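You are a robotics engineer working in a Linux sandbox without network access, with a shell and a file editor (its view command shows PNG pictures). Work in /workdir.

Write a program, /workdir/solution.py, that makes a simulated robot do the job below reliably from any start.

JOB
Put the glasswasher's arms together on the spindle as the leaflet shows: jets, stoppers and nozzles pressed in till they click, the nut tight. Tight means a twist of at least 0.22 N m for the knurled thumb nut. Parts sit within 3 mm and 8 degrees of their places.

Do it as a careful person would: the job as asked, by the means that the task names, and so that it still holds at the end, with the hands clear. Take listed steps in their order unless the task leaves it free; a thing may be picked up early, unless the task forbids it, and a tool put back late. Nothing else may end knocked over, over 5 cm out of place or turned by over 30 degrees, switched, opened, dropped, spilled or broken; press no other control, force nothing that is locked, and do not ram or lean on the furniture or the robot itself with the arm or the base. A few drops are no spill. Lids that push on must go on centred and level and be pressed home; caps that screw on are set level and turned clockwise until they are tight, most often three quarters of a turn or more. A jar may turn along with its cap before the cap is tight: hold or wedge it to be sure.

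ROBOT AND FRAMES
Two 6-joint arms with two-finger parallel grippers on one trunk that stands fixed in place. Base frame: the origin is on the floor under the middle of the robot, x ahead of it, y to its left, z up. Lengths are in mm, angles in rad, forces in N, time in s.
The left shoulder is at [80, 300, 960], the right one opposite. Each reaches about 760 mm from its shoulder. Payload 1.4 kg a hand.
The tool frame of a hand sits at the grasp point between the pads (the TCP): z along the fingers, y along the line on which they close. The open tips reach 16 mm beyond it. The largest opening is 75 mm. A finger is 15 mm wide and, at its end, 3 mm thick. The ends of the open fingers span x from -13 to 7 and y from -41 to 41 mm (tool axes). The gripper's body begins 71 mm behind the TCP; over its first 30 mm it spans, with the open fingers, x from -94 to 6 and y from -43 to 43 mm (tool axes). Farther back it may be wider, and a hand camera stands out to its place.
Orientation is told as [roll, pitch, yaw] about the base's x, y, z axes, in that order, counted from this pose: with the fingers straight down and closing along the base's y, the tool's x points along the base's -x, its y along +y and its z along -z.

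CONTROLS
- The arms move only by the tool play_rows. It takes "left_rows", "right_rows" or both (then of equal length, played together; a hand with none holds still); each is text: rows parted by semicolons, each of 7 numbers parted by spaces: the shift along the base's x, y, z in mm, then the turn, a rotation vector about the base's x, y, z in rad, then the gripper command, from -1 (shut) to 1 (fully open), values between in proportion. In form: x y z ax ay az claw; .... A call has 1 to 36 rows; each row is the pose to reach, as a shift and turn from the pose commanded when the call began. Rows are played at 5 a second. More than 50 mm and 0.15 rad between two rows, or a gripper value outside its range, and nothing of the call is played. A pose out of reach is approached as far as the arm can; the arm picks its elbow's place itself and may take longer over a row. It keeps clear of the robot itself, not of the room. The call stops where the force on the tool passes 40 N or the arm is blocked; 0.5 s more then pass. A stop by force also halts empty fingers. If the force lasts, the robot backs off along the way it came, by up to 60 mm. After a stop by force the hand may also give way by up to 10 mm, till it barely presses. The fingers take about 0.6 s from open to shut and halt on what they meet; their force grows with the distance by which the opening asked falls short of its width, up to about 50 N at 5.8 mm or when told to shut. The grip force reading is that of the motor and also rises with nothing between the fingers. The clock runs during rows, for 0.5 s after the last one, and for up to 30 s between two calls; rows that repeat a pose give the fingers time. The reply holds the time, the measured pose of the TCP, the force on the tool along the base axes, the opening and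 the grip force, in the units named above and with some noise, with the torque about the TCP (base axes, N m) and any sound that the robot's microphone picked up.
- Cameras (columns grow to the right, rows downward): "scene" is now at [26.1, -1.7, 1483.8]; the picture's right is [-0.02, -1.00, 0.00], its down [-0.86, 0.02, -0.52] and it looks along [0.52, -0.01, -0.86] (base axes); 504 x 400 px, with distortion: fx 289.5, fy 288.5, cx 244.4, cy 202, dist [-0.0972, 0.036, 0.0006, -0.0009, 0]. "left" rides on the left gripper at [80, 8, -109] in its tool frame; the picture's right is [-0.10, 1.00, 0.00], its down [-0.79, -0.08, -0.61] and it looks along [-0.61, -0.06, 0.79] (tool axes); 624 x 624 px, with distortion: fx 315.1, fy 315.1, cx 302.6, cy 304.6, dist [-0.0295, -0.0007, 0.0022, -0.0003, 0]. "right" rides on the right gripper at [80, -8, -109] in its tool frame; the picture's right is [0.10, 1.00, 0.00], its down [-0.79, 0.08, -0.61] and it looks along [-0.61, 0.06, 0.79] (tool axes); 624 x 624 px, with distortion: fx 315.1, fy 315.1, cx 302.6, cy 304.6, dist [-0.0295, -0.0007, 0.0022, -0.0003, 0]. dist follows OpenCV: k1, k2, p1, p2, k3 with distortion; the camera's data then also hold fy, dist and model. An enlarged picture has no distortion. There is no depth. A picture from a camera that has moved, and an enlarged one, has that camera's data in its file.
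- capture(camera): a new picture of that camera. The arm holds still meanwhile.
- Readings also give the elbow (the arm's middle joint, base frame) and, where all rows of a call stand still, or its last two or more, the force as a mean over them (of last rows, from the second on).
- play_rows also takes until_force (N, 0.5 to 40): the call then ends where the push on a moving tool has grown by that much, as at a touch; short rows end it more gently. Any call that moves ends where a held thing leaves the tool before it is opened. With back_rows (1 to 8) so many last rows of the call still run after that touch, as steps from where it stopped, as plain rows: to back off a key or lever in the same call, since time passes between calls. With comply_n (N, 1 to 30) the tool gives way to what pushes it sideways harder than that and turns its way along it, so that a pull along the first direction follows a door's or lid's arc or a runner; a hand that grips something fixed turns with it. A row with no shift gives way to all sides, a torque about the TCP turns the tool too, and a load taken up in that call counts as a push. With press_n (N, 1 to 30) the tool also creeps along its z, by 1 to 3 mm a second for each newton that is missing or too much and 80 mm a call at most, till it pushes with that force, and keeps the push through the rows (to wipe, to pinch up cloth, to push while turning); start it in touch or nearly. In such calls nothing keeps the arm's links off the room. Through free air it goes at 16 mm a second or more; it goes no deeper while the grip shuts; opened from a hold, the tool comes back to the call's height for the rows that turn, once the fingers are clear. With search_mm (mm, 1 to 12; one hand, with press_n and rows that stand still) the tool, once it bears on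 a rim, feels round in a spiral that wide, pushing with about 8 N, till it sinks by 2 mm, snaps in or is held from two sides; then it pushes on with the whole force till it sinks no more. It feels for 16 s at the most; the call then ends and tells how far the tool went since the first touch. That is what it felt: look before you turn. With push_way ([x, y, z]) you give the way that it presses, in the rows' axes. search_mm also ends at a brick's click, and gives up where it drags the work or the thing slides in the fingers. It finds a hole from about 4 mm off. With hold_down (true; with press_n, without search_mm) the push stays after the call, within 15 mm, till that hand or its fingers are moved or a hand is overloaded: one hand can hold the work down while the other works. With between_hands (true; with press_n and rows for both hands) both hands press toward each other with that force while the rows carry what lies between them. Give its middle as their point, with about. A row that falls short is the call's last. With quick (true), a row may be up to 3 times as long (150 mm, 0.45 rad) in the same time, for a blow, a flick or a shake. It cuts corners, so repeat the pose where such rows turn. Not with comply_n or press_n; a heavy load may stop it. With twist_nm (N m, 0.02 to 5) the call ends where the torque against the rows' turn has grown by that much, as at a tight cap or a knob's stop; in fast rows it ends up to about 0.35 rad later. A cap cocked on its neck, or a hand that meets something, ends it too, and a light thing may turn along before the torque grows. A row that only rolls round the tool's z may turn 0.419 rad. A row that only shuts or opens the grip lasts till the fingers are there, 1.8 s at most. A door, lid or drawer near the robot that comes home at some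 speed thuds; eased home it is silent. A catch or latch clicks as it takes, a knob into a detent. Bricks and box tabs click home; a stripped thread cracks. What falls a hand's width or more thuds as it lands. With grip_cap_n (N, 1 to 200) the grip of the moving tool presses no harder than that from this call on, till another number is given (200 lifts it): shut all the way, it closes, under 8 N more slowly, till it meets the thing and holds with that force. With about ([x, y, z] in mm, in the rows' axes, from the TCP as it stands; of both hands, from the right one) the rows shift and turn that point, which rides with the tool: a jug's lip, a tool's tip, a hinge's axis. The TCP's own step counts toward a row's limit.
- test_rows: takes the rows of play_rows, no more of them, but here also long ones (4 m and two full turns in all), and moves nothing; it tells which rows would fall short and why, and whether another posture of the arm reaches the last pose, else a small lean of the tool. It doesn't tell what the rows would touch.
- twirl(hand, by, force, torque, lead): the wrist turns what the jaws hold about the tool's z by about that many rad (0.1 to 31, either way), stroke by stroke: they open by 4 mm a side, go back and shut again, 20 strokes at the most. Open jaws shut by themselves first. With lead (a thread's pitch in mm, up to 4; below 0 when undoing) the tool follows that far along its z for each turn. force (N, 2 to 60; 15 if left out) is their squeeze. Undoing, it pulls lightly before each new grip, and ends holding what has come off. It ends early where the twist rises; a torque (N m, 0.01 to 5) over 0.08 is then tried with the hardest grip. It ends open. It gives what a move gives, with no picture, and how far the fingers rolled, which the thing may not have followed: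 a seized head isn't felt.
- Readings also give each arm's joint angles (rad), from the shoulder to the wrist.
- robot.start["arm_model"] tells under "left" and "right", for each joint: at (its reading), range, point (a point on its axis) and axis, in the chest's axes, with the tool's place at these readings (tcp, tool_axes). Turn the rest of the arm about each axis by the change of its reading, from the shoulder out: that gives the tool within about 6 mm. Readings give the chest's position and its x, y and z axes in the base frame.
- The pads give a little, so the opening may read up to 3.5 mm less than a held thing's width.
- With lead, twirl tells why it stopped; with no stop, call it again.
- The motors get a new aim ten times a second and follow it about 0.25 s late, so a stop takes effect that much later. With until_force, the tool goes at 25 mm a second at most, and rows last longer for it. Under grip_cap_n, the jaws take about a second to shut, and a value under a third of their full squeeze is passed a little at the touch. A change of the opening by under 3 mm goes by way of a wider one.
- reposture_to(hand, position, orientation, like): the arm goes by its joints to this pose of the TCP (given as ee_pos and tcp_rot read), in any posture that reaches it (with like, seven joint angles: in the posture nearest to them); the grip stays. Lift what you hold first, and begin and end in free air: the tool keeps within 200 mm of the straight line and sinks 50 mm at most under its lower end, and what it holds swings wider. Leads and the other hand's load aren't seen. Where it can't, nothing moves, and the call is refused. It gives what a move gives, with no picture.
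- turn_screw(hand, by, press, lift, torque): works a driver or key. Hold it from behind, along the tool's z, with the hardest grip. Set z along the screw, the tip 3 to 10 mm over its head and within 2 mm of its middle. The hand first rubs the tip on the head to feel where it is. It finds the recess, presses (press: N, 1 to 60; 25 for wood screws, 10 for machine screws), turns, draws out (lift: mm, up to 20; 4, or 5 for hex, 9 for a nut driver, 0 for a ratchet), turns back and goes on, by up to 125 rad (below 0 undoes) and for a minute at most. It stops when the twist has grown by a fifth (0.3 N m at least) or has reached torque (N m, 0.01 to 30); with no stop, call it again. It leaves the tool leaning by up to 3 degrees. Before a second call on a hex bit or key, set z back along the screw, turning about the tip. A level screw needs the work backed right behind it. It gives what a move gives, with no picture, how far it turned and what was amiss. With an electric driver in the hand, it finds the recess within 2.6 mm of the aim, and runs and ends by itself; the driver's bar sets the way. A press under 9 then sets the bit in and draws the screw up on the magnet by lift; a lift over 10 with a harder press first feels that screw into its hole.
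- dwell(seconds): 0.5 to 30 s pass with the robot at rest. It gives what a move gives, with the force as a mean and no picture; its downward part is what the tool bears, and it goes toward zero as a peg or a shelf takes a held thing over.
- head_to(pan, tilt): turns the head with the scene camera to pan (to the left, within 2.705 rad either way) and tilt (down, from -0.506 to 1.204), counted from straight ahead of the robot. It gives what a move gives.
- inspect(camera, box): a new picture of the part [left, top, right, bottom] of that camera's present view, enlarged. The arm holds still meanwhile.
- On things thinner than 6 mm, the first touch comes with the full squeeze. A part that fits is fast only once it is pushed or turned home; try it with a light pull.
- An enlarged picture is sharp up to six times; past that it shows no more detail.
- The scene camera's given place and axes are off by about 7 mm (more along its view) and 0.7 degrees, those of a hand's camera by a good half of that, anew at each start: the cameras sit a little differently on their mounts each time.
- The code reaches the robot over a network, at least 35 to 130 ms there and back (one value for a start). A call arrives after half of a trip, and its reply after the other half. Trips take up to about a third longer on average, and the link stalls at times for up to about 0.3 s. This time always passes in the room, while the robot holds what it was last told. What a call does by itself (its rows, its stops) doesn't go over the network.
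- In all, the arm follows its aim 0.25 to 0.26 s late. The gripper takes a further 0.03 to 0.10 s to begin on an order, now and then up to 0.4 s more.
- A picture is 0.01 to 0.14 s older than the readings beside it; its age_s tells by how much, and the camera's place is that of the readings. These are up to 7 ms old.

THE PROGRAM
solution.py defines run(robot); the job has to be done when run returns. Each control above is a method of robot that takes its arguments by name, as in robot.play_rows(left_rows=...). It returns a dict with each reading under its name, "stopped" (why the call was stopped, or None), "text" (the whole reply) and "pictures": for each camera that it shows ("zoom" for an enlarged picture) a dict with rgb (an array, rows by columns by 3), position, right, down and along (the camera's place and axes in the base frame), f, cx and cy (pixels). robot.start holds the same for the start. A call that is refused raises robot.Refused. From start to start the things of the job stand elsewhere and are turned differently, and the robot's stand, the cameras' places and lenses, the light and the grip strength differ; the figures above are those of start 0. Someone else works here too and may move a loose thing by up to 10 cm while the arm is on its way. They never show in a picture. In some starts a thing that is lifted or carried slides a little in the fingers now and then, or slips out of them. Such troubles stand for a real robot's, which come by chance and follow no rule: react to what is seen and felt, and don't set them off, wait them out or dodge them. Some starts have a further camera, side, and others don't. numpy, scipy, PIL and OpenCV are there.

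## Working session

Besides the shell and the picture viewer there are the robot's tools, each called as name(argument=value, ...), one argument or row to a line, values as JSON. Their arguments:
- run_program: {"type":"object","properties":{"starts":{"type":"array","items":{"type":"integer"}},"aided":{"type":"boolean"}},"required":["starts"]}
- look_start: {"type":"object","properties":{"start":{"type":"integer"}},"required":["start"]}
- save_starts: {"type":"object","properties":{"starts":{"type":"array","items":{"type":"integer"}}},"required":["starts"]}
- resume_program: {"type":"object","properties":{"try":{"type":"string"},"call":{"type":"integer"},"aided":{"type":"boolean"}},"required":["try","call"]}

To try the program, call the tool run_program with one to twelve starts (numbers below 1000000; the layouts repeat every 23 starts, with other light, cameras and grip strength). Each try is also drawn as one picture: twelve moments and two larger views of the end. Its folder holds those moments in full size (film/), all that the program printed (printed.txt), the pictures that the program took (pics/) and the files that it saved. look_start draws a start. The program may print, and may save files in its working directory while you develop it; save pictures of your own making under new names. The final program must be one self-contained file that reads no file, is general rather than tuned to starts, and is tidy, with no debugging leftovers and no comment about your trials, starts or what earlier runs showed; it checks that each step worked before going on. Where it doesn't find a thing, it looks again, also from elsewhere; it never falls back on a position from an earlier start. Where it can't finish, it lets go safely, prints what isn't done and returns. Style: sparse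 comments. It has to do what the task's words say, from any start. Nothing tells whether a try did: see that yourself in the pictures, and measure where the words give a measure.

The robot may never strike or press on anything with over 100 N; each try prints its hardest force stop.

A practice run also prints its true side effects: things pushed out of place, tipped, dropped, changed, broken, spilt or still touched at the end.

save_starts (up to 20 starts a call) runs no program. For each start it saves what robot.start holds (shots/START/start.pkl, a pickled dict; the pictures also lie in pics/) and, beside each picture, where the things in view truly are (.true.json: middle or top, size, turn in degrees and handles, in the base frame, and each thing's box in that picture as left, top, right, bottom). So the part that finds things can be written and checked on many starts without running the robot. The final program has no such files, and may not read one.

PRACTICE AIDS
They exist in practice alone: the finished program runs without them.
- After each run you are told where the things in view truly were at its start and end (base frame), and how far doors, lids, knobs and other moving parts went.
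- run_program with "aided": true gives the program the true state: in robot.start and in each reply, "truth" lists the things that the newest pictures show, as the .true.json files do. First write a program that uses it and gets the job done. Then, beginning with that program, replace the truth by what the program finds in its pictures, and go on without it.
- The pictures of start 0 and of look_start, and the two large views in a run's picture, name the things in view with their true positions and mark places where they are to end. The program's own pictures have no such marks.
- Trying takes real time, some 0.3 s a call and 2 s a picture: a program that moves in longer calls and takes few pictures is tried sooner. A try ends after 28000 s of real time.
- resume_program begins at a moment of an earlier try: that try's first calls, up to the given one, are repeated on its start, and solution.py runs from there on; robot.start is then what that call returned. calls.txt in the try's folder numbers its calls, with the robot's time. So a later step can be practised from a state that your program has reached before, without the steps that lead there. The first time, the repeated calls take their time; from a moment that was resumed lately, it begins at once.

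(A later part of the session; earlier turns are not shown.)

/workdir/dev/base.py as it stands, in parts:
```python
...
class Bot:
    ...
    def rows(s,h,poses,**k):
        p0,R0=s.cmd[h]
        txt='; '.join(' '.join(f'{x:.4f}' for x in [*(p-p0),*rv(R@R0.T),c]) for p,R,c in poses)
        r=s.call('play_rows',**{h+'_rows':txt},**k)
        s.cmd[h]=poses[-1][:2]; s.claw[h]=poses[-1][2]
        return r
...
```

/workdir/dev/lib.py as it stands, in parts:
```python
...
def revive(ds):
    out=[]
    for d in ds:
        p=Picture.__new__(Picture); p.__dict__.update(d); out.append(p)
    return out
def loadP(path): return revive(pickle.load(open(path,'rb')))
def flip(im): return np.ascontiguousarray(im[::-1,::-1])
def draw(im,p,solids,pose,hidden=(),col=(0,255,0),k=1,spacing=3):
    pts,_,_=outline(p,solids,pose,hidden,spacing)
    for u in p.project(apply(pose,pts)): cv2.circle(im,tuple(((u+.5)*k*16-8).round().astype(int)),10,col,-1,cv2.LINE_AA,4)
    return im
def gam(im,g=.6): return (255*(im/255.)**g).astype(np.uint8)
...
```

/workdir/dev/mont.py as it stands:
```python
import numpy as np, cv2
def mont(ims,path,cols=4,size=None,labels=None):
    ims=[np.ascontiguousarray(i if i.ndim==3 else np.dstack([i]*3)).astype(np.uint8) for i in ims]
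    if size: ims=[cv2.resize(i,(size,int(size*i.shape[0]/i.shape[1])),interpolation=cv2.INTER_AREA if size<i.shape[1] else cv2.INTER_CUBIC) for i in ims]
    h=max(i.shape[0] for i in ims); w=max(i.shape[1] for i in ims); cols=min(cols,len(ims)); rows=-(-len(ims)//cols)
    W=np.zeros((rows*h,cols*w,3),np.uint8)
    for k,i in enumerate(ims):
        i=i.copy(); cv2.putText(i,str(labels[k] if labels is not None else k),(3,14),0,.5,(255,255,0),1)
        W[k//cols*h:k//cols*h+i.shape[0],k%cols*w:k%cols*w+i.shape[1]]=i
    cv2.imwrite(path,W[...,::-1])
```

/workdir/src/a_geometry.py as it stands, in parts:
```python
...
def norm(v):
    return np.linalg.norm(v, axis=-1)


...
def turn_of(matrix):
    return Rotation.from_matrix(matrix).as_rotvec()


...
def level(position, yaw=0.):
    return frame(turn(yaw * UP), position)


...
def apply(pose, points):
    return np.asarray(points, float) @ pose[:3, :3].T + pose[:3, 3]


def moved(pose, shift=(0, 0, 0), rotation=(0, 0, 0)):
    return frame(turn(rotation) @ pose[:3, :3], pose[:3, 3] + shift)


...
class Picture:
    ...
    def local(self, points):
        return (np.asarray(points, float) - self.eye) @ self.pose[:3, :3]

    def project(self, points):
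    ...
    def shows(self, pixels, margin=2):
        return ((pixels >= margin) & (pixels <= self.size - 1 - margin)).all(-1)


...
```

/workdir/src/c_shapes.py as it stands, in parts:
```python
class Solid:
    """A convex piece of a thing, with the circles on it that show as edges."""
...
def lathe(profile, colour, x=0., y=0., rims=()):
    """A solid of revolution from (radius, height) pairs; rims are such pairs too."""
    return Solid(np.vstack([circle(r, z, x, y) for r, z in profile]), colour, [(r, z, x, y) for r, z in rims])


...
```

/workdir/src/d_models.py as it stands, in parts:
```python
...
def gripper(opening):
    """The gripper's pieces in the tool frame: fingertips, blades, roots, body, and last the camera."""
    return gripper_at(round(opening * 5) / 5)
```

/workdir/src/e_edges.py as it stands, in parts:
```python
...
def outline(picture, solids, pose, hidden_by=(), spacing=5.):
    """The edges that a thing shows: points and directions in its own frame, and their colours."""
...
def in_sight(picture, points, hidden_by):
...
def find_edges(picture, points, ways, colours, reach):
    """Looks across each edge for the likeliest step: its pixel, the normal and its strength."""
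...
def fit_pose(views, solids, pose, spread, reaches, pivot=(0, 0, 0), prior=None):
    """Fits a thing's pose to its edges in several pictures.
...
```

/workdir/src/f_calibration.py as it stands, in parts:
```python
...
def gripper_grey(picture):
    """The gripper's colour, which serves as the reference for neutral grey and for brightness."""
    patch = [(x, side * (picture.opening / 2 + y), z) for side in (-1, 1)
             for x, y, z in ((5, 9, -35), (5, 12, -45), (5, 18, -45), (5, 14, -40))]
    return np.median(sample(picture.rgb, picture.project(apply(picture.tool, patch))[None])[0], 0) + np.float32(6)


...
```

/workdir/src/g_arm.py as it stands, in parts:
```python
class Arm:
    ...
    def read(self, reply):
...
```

View /tmp/m.png

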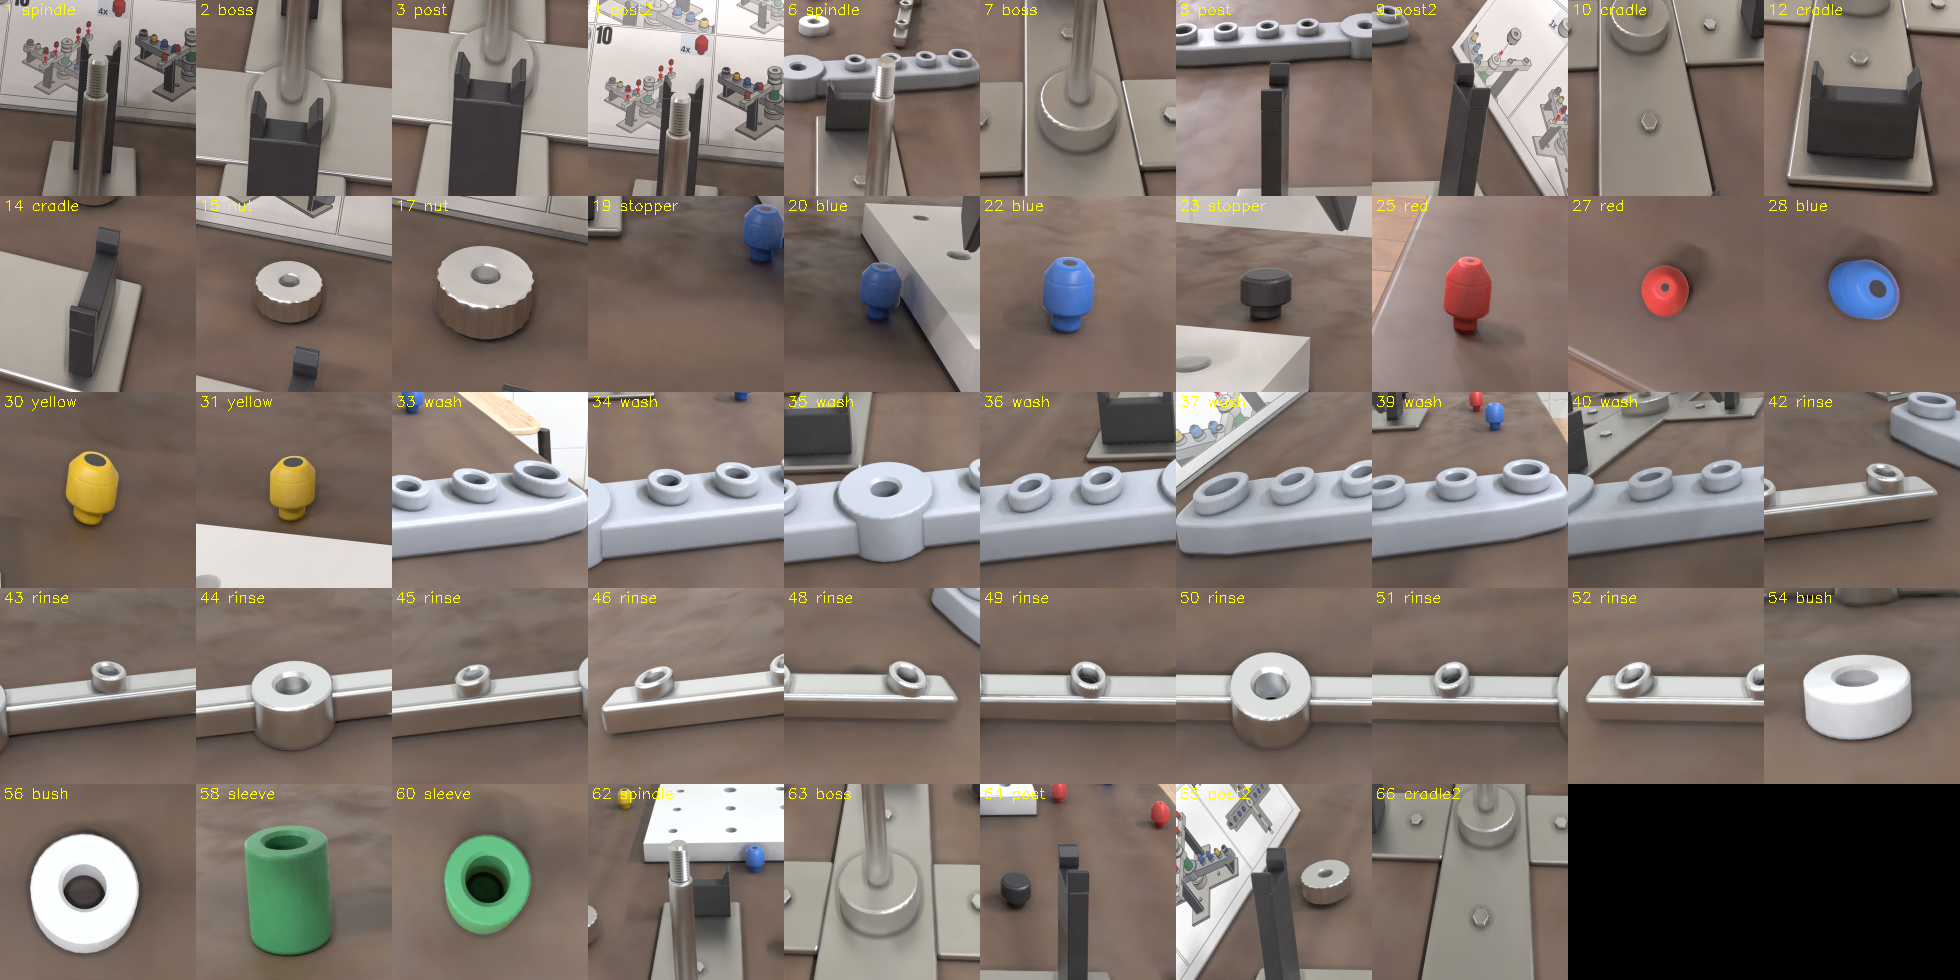

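```bash
cd /workdir; cat > /tmp/a.py <<'EOF'
exec(open('/workdir/dev/lib.py').read())
P=loadP('runs/019_start0/P.pkl')
I=[62,3,12,22,25,39]
mont([flip(gam(P[i].rgb,.8)) for i in I],'/tmp/m.png',3,624,I)
EOF
python /tmp/a.py 2>&1 | grep -v Warn
```

```text
(no output)
```

View /tmp/m.png

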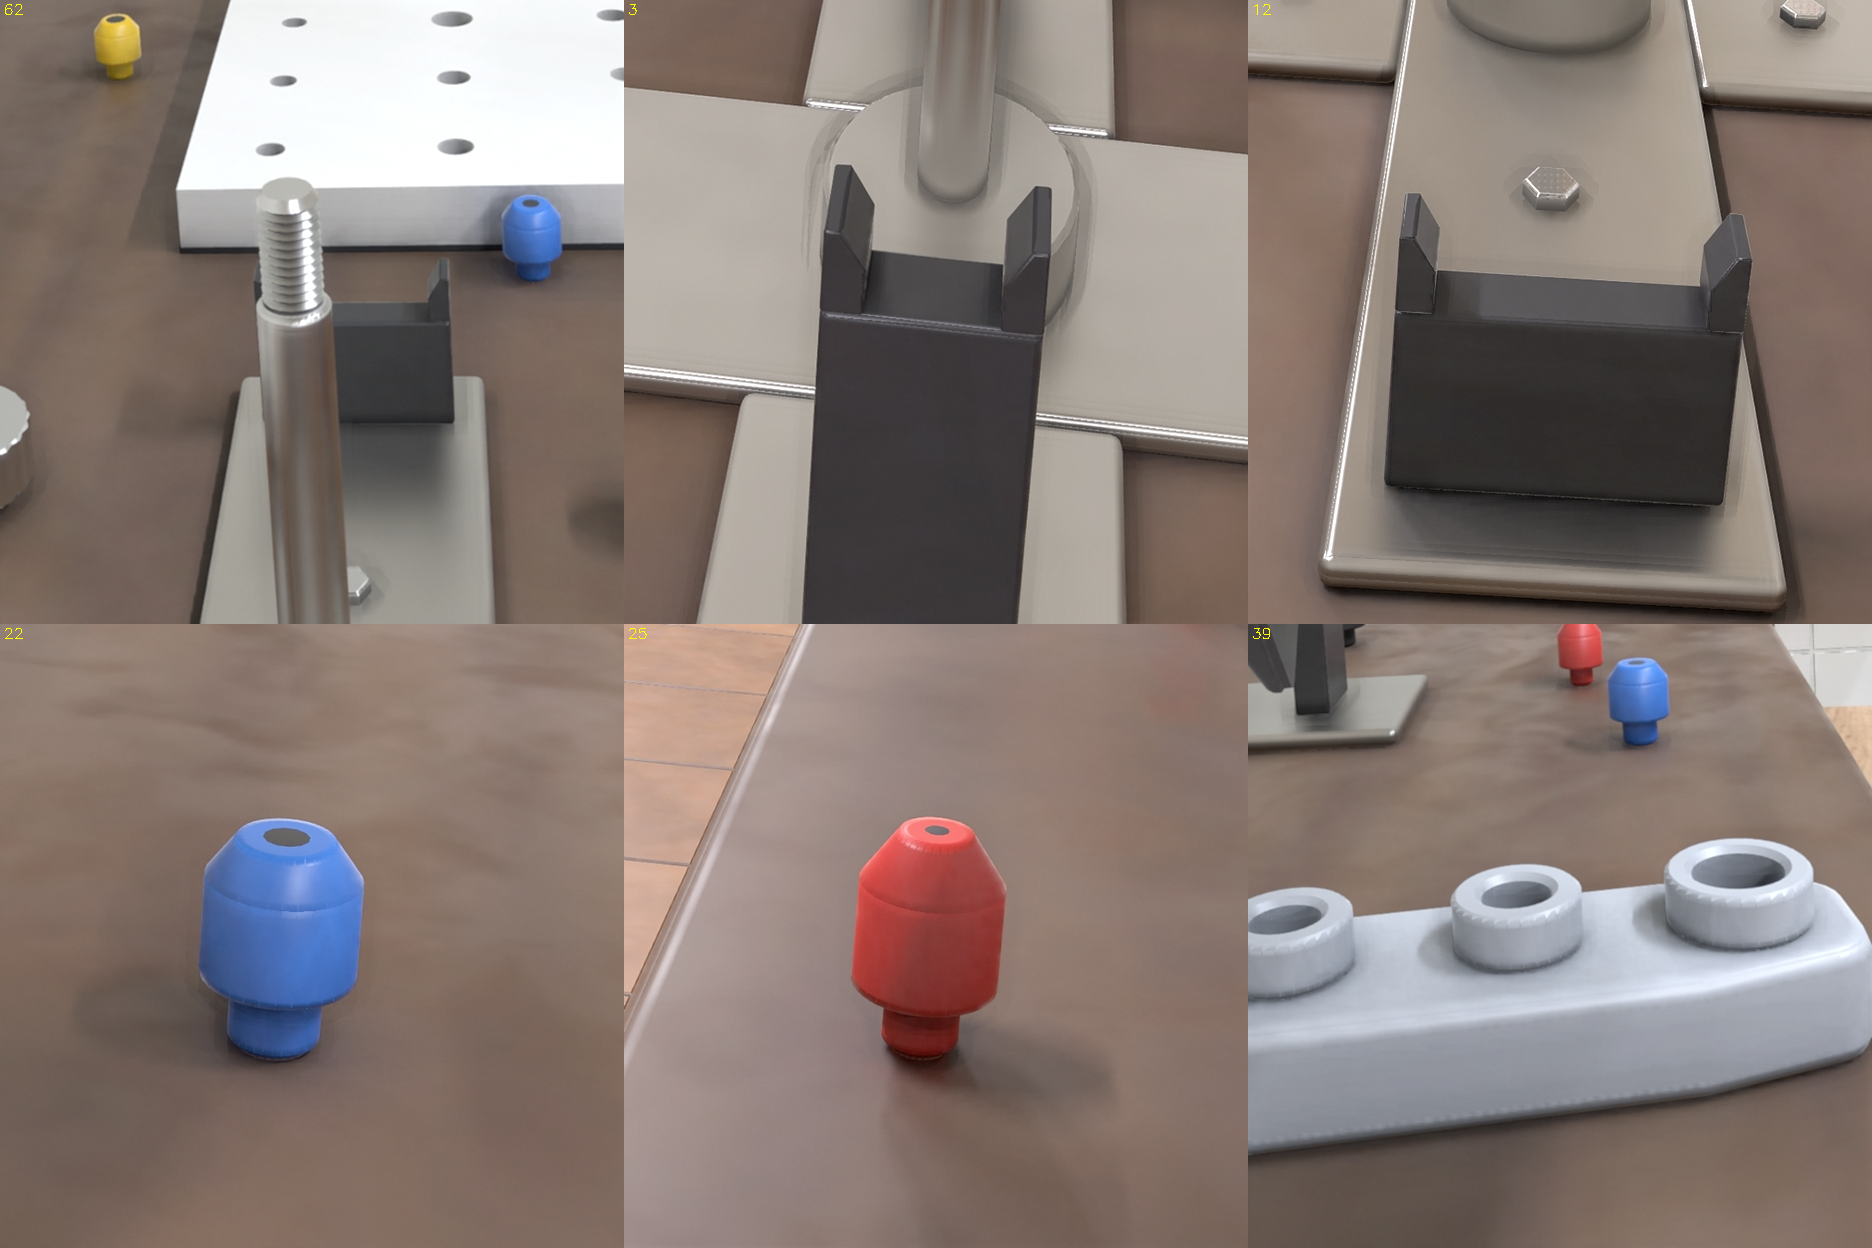

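```bash
cd /workdir; cat > dev/measure.py <<'EOF'
exec(open('/workdir/dev/lib.py').read())
from scipy.spatial import cKDTree
Z=loadP('/workdir/runs/019_start0/P.pkl')
SV=revive(pickle.load(open('/workdir/dev/c0.pkl','rb'))[1])
for p in SV: p.white=gripper_grey(p)
for p in Z:
    if p.dist.any(): w=gripper_grey(p)
    p.white=w
def hid(p): return [(gripper(p.opening)[:-2],p.tool)]
def pfit(build,par,sd,pose,pics,psd=(4,4,4,.004,.004,.1),reaches=(4,2.5,1.5,.8,.5),out='/tmp/m.png',show=6,extra=None):
    names=list(sd); par=dict(par); p0=dict(par); pose0=pose.copy()
    pose,share,_=fit_pose([(p,hid(p)) for p in pics],build(**par),pose,psd,(8,5,3))
    off=np.zeros((len(pics),2))
    for reach in reaches:
        S=build(**par); rows=[];rhs=[]; N=len(names)+6+2*len(pics)
        alt=[build(**{**par,n:par[n]+.15}) for n in names]
        for i,p in enumerate(pics):
            pts,ways,cols=outline(p,S,pose,hid(p))
            if len(pts)<8: continue
            W=apply(pose,pts); sc=p.f/p.local(W)[:,2].mean()
            px,n,st=find_edges(p,W,ways@pose[:3,:3].T,cols,max(2,reach*sc+norm(off[i])*sc))
            u=p.project(W); miss=((u+off[i]*sc-px)*n).sum(1)
            J=np.zeros((len(pts),N))
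            for k,A in enumerate(alt):
                a,aw,ac=outline(p,A,pose,(),spacing=1.)
                d,j=cKDTree(a).query(pts); b=a[j]+aw[j]*((pts-a[j])*aw[j]).sum(1)[:,None]
                dd=((p.project(apply(pose,b))-u)*n).sum(1)/.15
                J[:,k]=np.where(np.abs(dd)<2.5*sc,dd,0)*(np.abs(dd)>.08*sc)
            for k in range(6):
                e=np.zeros(6); e[k]=.01 if k<3 else 1e-4
                J[:,len(names)+k]=((p.project(apply(moved(pose,e[:3],e[3:]),pts))-u)*n).sum(1)/e[k]
            J[:,len(names)+6+2*i:len(names)+8+2*i]=n*sc
            w=np.sqrt(st)/(1+(miss/max(.4*reach*sc,.7))**2)/max(.6,.12*sc)/2
            rows.append(J*w[:,None]); rhs.append(-miss*w)
        s=np.r_[[sd[n] for n in names],psd,np.full(off.size,.35)]
        cur=np.r_[[par[n]-p0[n] for n in names],gap(pose,pose0),off.ravel()]
        A=np.vstack(rows+[np.diag(1/s)]); b=np.concatenate(rhs+[-cur/s])
        d=np.linalg.lstsq(A,b,rcond=None)[0]; err=np.sqrt(np.diag(np.linalg.inv(A.T@A)))
        for k,n in enumerate(names): par[n]+=d[k]
        pose=moved(pose,d[len(names):len(names)+3],d[len(names)+3:len(names)+6]); off+=d[len(names)+6:].reshape(-1,2)
    print({n:f'{par[n]:.2f}~{err[k]:.2f}' for k,n in enumerate(names)}); print('pose',pose[:3,3],turn_of(pose[:3,:3])/DEG,'off',off.std().round(2))
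    ims=[]
    for i,p in list(enumerate(pics))[:show]:
        q=copy(p); q.matrix=p.matrix.copy(); q.matrix[:2,2]+=off[i]*p.f/p.local(pose[:3,3])[2]
        ims.append(flip(draw(gam(p.rgb,.8).copy(),q,build(**par),pose,hid(p),spacing=6)))
    if out: mont(ims,out,3,624)
    return par,pose
def seen(pt,n=8):
    c=[p for p in SV if p.shows(p.project(pt),20) and p.local(pt)[2]>50 and in_sight(p,np.array([pt],float),hid(p))[0]]
    return sorted(c,key=lambda p:norm(p.eye-pt))[:n]
EOF
cat > /tmp/a.py <<'EOF'
exec(open('/workdir/dev/measure.py').read())
def jet(col):
    def b(rs,hs,r,hb,rt,H,ch):
        return [lathe([(rs-.7,0),(rs,.7),(rs,hs+.5)],col),lathe([(r-ch,hs),(r,hs+ch),(r,hb),(rt,H)],col)]
    return b
sd=dict(rs=1,hs=1,r=1,hb=1,rt=1,H=1,ch=.4)
for col,pos,I,par in [('blue',(386,-470,741),[22],dict(rs=4.4,hs=6,r=7.9,hb=17,rt=4.8,H=21.5,ch=.6)),('blue',(500,-251,741),[20,19],dict(rs=4.4,hs=6,r=7.9,hb=17,rt=4.8,H=21.5,ch=.6)),
   ('yellow',(621,-497,741),[30],dict(rs=4.4,hs=6,r=7.9,hb=17,rt=4.8,H=21.5,ch=.6)),('yellow',(639,-393,741),[31],dict(rs=4.4,hs=6,r=7.9,hb=17,rt=4.8,H=21.5,ch=.6)),
   ('red',(340,-247,741),[25,27],dict(rs=3.6,hs=6,r=7,hb=17,rt=3.5,H=21.5,ch=.6))]:
    pfit(jet(col),par,sd,level(pos),[Z[i] for i in I]+[Z[I[0]-1]][:0]+seen(vec(*pos)+[0,0,10],6),psd=(4,4,4,.004,.004,.001),out=f'/tmp/m_{col}.png',show=2)
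def stop(rs,hs,r,H,ch,ct): return [lathe([(rs-.7,0),(rs,.7),(rs,hs+.5)],'black'),lathe([(r-ch,hs),(r,hs+ch),(r,H-ct),(r-ct,H)],'black')]
pfit(stop,dict(rs=6,hs=6,r=10.3,H=18,ch=.6,ct=1.5),dict(rs=1,hs=1,r=1,H=1,ch=.4,ct=.7),level((482,-530,741)),[Z[23]]+seen(vec(482,-530,750),6),psd=(4,4,4,.004,.004,.001),out='/tmp/m_stop.png',show=1)
def ring(col):
    def b(r,H,ch,rb): return [lathe([(r-ch,0),(r,ch),(r,H-ch),(r-ch,H)],col,rims=[(rb,H)])]
    return b
sd=dict(r=1,H=1,ch=.4,rb=1)
pfit(ring('white'),dict(r=16,H=12,ch=.7,rb=8),sd,level((509,376,741)),[Z[54],Z[56]]+seen(vec(511,376,750),6),psd=(4,4,4,.004,.004,.001),out='/tmp/m_bush.png',show=2)
pfit(ring('green'),dict(r=12.5,H=30,ch=.7,rb=8),sd,level((439,445,741)),[Z[58],Z[60]]+seen(vec(440,445,750),6),psd=(4,4,4,.004,.004,.001),out='/tmp/m_sleeve.png',show=2)
pfit(ring(''),dict(r=17.5,H=18,ch=.7,rb=6.5),dict(r=1,H=2,ch=.4,rb=1),level((636,-153,741)),[Z[17],Z[15],Z[65]]+seen(vec(636,-153,750),6),psd=(4,4,4,.004,.004,.001),out='/tmp/m_nut.png',show=2)
ims=[]
for n in('red','stop','bush','sleeve','nut'):
    im=cv2.imread(f'/tmp/m_{n}.png')[...,::-1]; ims+=[im[100:530,k+100:k+530] for k in range(0,im.shape[1],624)]
mont(ims,'/tmp/m.png',5,390)
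EOF
time python /tmp/a.py 2>&1 | grep -v Warn
```

```text
{'rs': '4.72~0.07', 'hs': '6.56~0.32', 'r': '7.98~0.04', 'hb': '17.00~0.20', 'rt': '4.99~0.19', 'H': '21.01~0.17', 'ch': '0.73~0.33'}
pose [ 388.2  -469.92  739.73] [-0.    0.01 -0.  ] off 0.13
{'rs': '4.65~0.06', 'hs': '6.68~0.26', 'r': '7.90~0.04', 'hb': '16.91~0.19', 'rt': '5.13~0.16', 'H': '20.85~0.14', 'ch': '0.64~0.30'}
pose [ 500.54 -251.02  739.87] [-0.1   0.04 -0.  ] off 0.12
{'rs': '4.68~0.08', 'hs': '6.56~0.40', 'r': '7.98~0.04', 'hb': '17.17~0.23', 'rt': '4.99~0.22', 'H': '21.23~0.24', 'ch': '0.69~0.37'}
pose [ 622.48 -496.52  739.24] [ 0.04 -0.01  0.  ] off 0.14
{'rs': '4.70~0.08', 'hs': '6.61~0.40', 'r': '8.00~0.05', 'hb': '17.25~0.23', 'rt': '5.02~0.21', 'H': '21.23~0.23', 'ch': '0.69~0.37'}
pose [ 639.69 -392.63  739.6 ] [0.07 0.02 0.  ] off 0.15
{'rs': '3.65~0.07', 'hs': '5.79~0.29', 'r': '6.96~0.03', 'hb': '16.12~0.23', 'rt': '3.59~0.22', 'H': '20.89~0.21', 'ch': '0.50~0.31'}
pose [ 340.19 -247.46  740.42] [-0.01  0.02 -0.  ] off 0.16
{'rs': '6.44~0.07', 'hs': '6.91~0.22', 'r': '10.43~0.05', 'H': '18.70~0.22', 'ch': '0.56~0.28', 'ct': '2.58~0.44'}
pose [ 484.49 -529.58  738.86] [ 0.   -0.02 -0.  ] off 0.15
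{'r': '15.95~0.17', 'H': '10.78~0.10', 'ch': '-0.22~0.17', 'rb': '6.47~0.04'}
pose [508.48 378.3  738.91] [-0.08 -0.29 -0.  ] off 0.55
{'r': '12.24~0.14', 'H': '29.39~0.11', 'ch': '-0.34~0.13', 'rb': '6.57~0.03'}
pose [437.89 445.55 739.6 ] [ 0.05 -0.12  0.  ] off 0.19
{'r': '17.32~0.16', 'H': '12.91~0.07', 'ch': '-0.44~0.16', 'rb': '5.31~0.04'}
pose [ 637.08 -152.26  744.89] [ 0.02 -0.07 -0.  ] off 0.21
real	0m10.400s
user	0m12.408s
sys	0m0.320s
```

View /tmp/m.png

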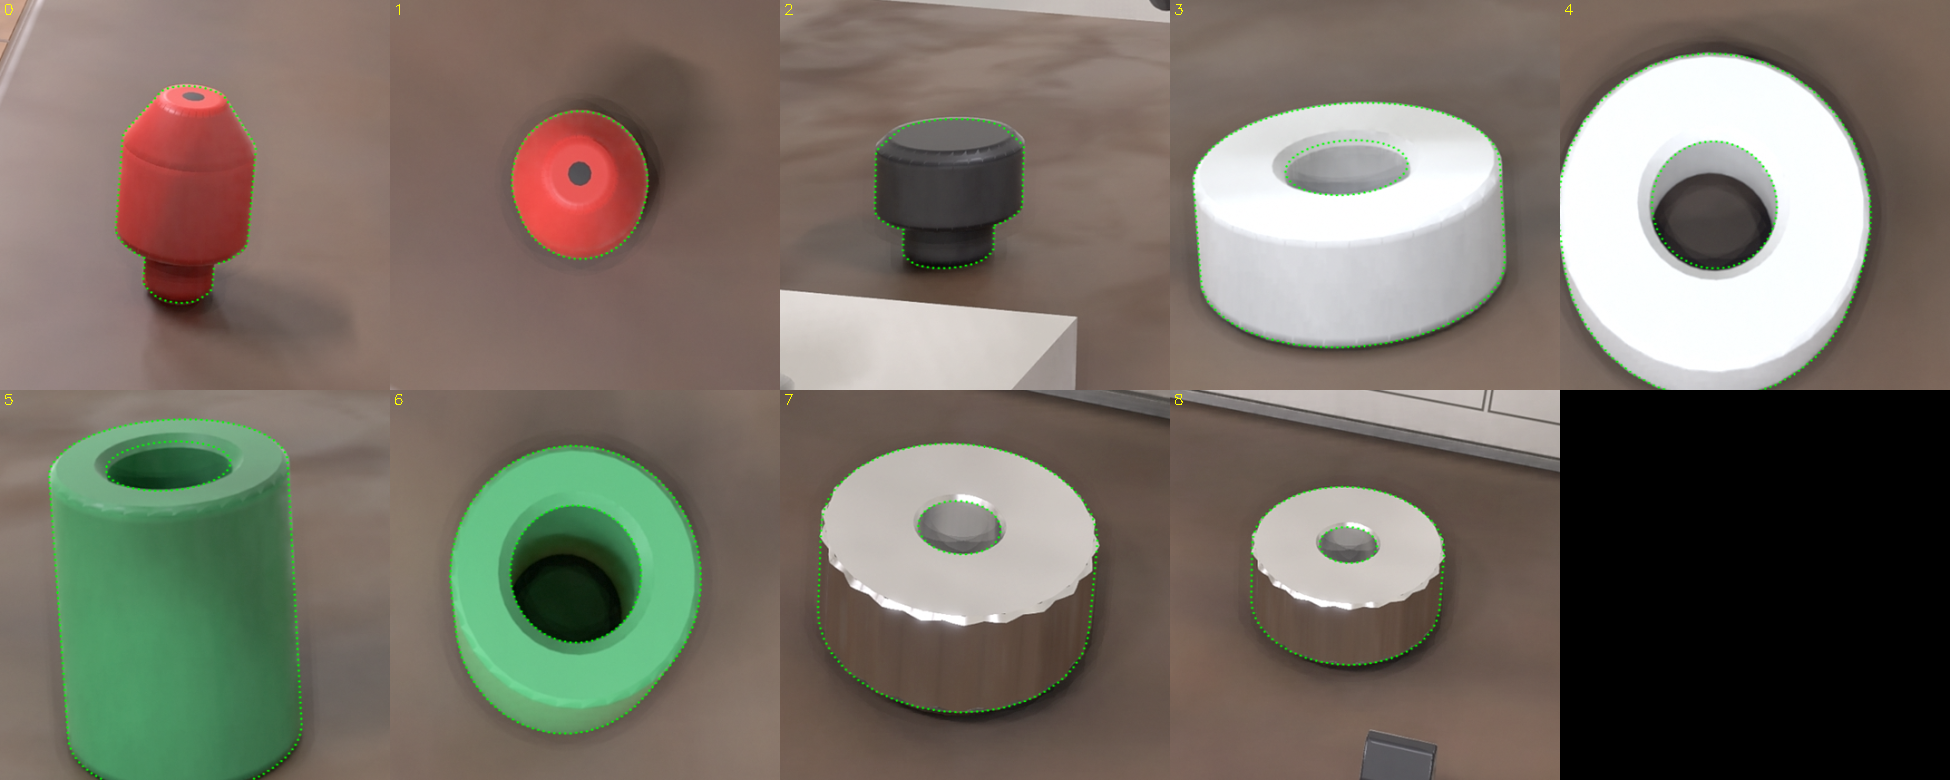

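```bash
cd /workdir; cat > /tmp/a.py <<'EOF'
exec(open('/workdir/dev/measure.py').read())
def fork(at,t,w,h,hh,wi,axis):
    def P(pts): return Solid([(a,b,z) if axis==0 else (b,a,z) for a in(at-t,at+t) for b,z in pts],'black')
    return [P([(b,z) for b in(-w,w) for z in(5,h)])]+[P([(s*w,h),(s*wi,h),(s*wi,h+hh*.5),(s*(w-1.5),h+hh),(s*w,h+hh)]) for s in(-1,1)]
def stand(L,S,W,T,rb,hb,rs,hs,rt,H,ca,ct,cw,ch,chh,cwi,pa,pt,pw,ph,phh,pwi):
    out=[box((-W,W),(-L,L),(0,T),'grey'),box((-S,S),(-W,W),(0,T),'grey'),lathe([(rb,T),(rb,hb)],'',rims=[(rb,hb)]),lathe([(rs,hb),(rs,hs)],''),lathe([(rt,hs),(rt,H-1),(rt-1,H)],'')]
    for s in(-1,1): out+=fork(s*ca,ct,cw,ch,chh,cwi,1)+fork(s*pa,pt,pw,ph,phh,pwi,0)
    return out
par=dict(L=150,S=114,W=30,T=5,rb=20,hb=20,rs=6,hs=110,rt=5,H=128,ca=133,ct=5,cw=24,ch=35,chh=12,cwi=19,pa=88,pt=5,pw=13,ph=92,phh=11,pwi=8.5)
sd={k:2. for k in par}
pics=[Z[i] for i in(62,3,12,14,8,7,1,2,4,6,9,63,64,65,66,10)]+[Z[i] for i in(0,5,11,61)]+seen(vec(543,-46,780),6)
par,pose=pfit(stand,par,sd,level((543,-46,739.7)),pics,psd=(3,3,.3,.002,.002,.03),reaches=(5,5,4,3,2,1.5,.8,.5))
EOF
time python /tmp/a.py 2>&1 | grep -v Warn
```

```text
{'L': '149.35~0.06', 'S': '114.73~0.09', 'W': '29.85~0.01', 'T': '2.17~0.06', 'rb': '21.56~0.02', 'hb': '17.59~0.06', 'rs': '6.00~0.01', 'hs': '108.72~0.11', 'rt': '4.92~0.02', 'H': '122.93~0.10', 'ca': '132.84~0.07', 'ct': '4.93~0.04', 'cw': '22.65~0.02', 'ch': '28.32~0.08', 'chh': '12.49~0.13', 'cwi': '19.36~0.15', 'pa': '87.96~0.04', 'pt': '4.65~0.01', 'pw': '12.73~0.01', 'ph': '83.95~0.07', 'phh': '11.09~0.08', 'pwi': '7.89~0.04'}
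pose [543.95 -45.62 741.61] [0.05 0.18 0.35] off 0.3
real	2m31.197s
user	2m32.058s
sys	0m0.336s
```

View /tmp/m.png

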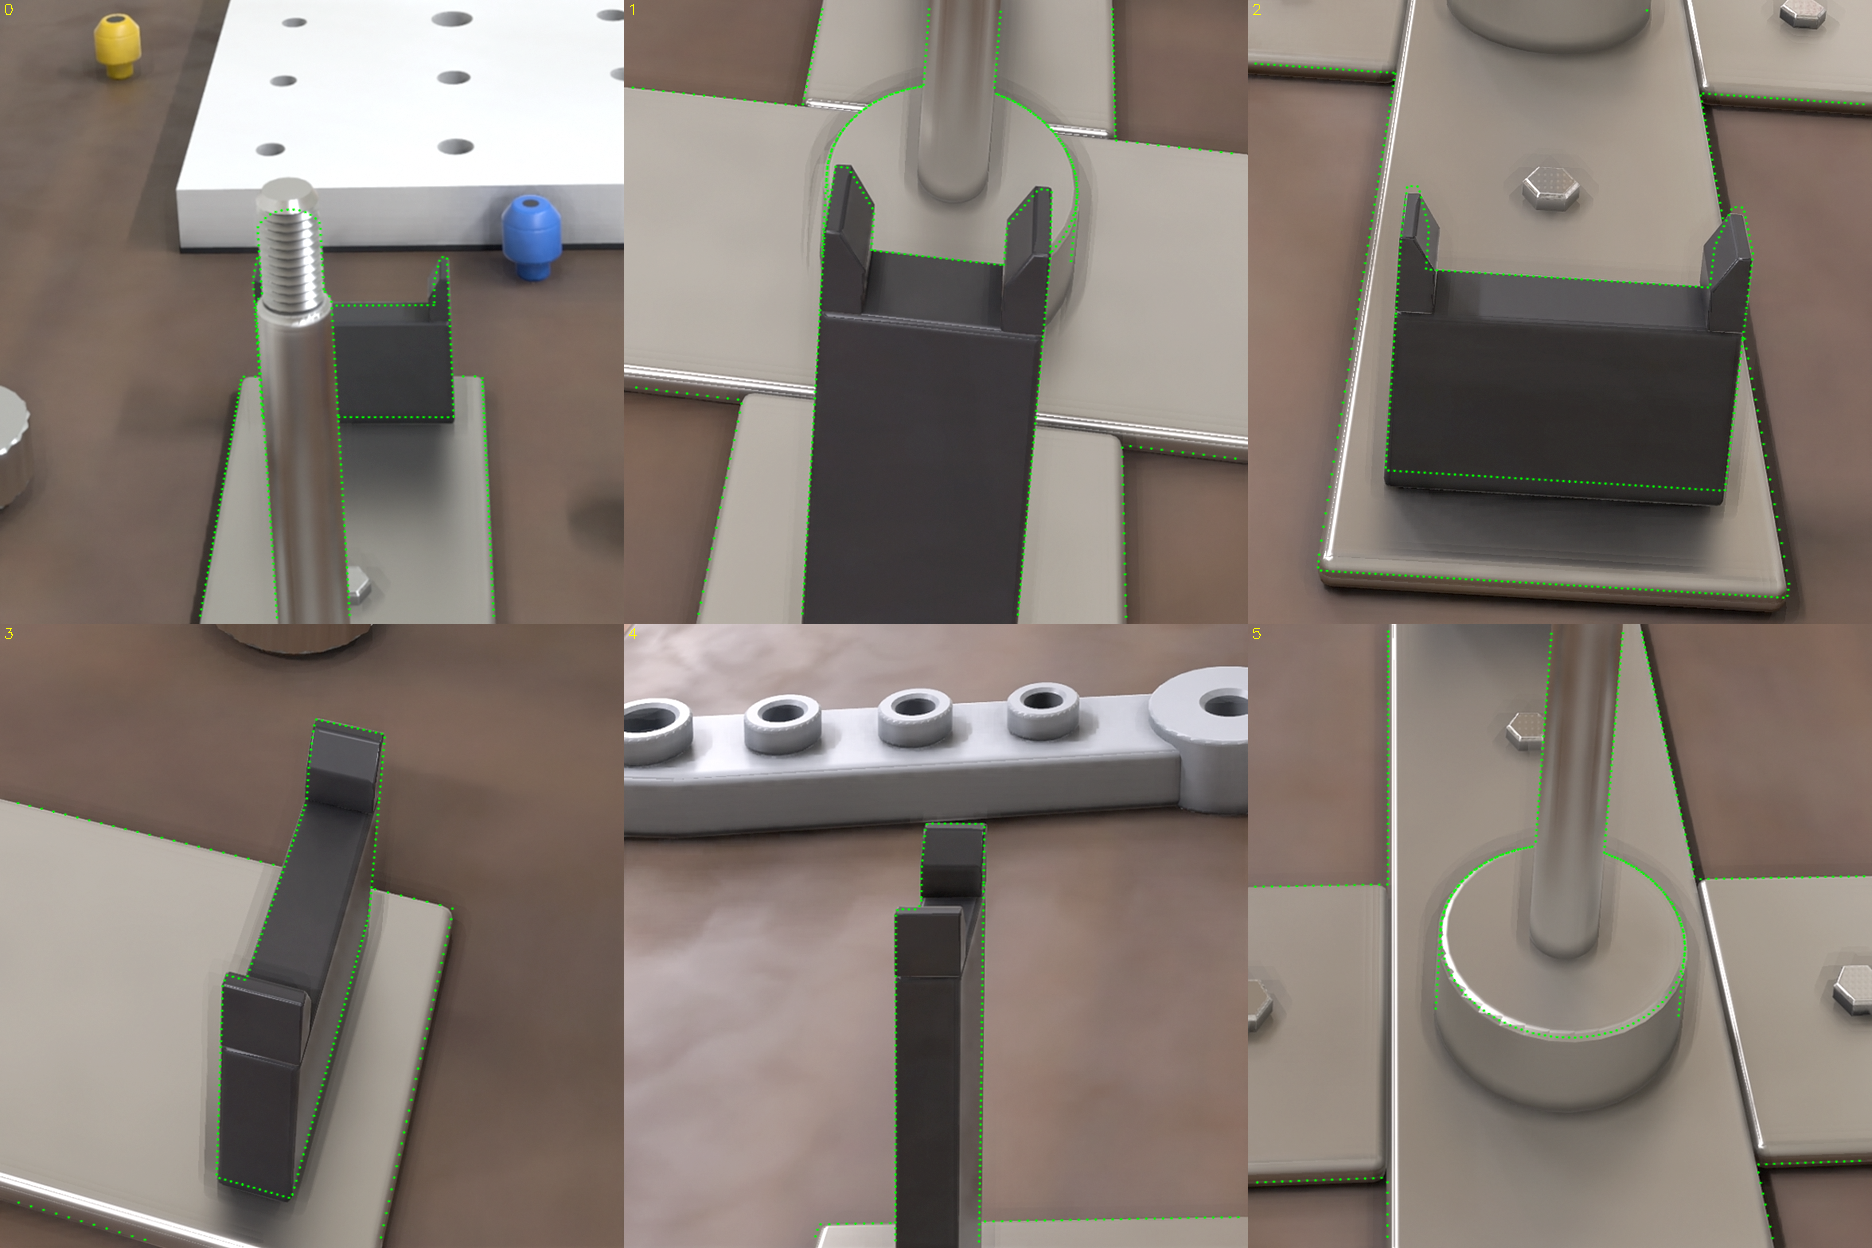

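```bash
cd /workdir; cat > /tmp/a.py <<'EOF'
exec(open('/workdir/dev/measure.py').read())
def wash(L,w,T,x1,we,rh,H,s1,s2,s3,s4,rs,re,hs,rb,rbe,bore):
    c='grey'
    out=[Solid([(x*s,y*t,z) for x,y in((x1,w),(L,we)) for s in(-1,1) for t in(-1,1) for z in(0,T)],c),lathe([(rh,0),(rh,H-.8),(rh-.8,H)],c,rims=[(bore,H)])]
    for s in(-1,1):
        for x,r,b in((s1,rs,rb),(s2,rs,rb),(s3,rs,rb),(s4,re,rbe)): out.append(lathe([(r,T),(r,hs-.6),(r-.6,hs)],c,x=s*x,rims=[(b,hs)]))
    return out
par=dict(L=167,w=17,T=19,x1=140,we=11,rh=22,H=26,s1=48,s2=82,s3=116,s4=150,rs=9.5,re=11.5,hs=26,rb=5,rbe=6.8,bore=6.5)
pics=[Z[i] for i in(39,35,33,36,37,34,40,8,6)]+seen(vec(500,152,760),4)
par,pose=pfit(wash,par,{k:2. for k in par},level((499,152,740),8*DEG),pics,psd=(3,3,.1,.002,.002,.03),reaches=(4,3,2,1.2,.7))
EOF
cat > /tmp/b.py <<'EOF'
exec(open('/workdir/dev/measure.py').read())
def rinse(L,w,T,rh,H,s1,s2,rs,hs,rb,bore):
    c=''
    out=[box((-L,L),(-w,w),(0,T),c),lathe([(rh,0),(rh,H-.8),(rh-.8,H)],c,rims=[(bore,H),(rh-.4,H-.1)])]
    for s in(-1,1):
        for x in(s1,s2): out.append(lathe([(rs,T),(rs,hs-.6),(rs-.6,hs)],c,x=s*x,rims=[(rb,hs)]))
    return out
par=dict(L=135,w=7,T=14,rh=17,H=22,s1=62,s2=116,rs=7.5,hs=20,rb=4,bore=6.5)
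pics=[Z[i] for i in(42,44,45,48,50,52,43,46,49,51)]+seen(vec(628,362,760),5)
par,pose=pfit(rinse,par,{k:2. for k in par},level((627,363,739),77*DEG),pics,psd=(3,3,.3,.002,.002,.03),reaches=(4,3,2,1.2,.7),out='/tmp/m2.png')
EOF
(python /tmp/a.py & python /tmp/b.py; wait) 2>&1 | grep -v Warn
```

```text
{'L': '136.93~0.10', 'w': '6.09~0.04', 'T': '12.84~0.07', 'rh': '17.12~0.04', 'H': '21.00~0.08', 's1': '61.90~0.05', 's2': '117.72~0.08', 'rs': '6.58~0.03', 'hs': '21.07~0.05', 'rb': '5.80~0.03', 'bore': '6.59~0.10'}
pose [628.25 362.66 739.7 ] [ 0.16  0.19 77.34] off 0.35
{'L': '167.28~0.15', 'w': '16.43~0.07', 'T': '16.11~0.11', 'x1': '139.87~0.43', 'we': '11.47~0.16', 'rh': '22.42~0.07', 'H': '23.12~0.12', 's1': '50.10~0.08', 's2': '83.44~0.08', 's3': '116.84~0.09', 's4': '150.04~0.09', 'rs': '10.06~0.05', 're': '11.35~0.06', 'hs': '24.69~0.07', 'rb': '5.34~0.04', 'rbe': '7.24~0.06', 'bore': '4.48~0.11'}
pose [497.97 152.48 740.2 ] [-0.13  0.18  8.33] off 0.48
```

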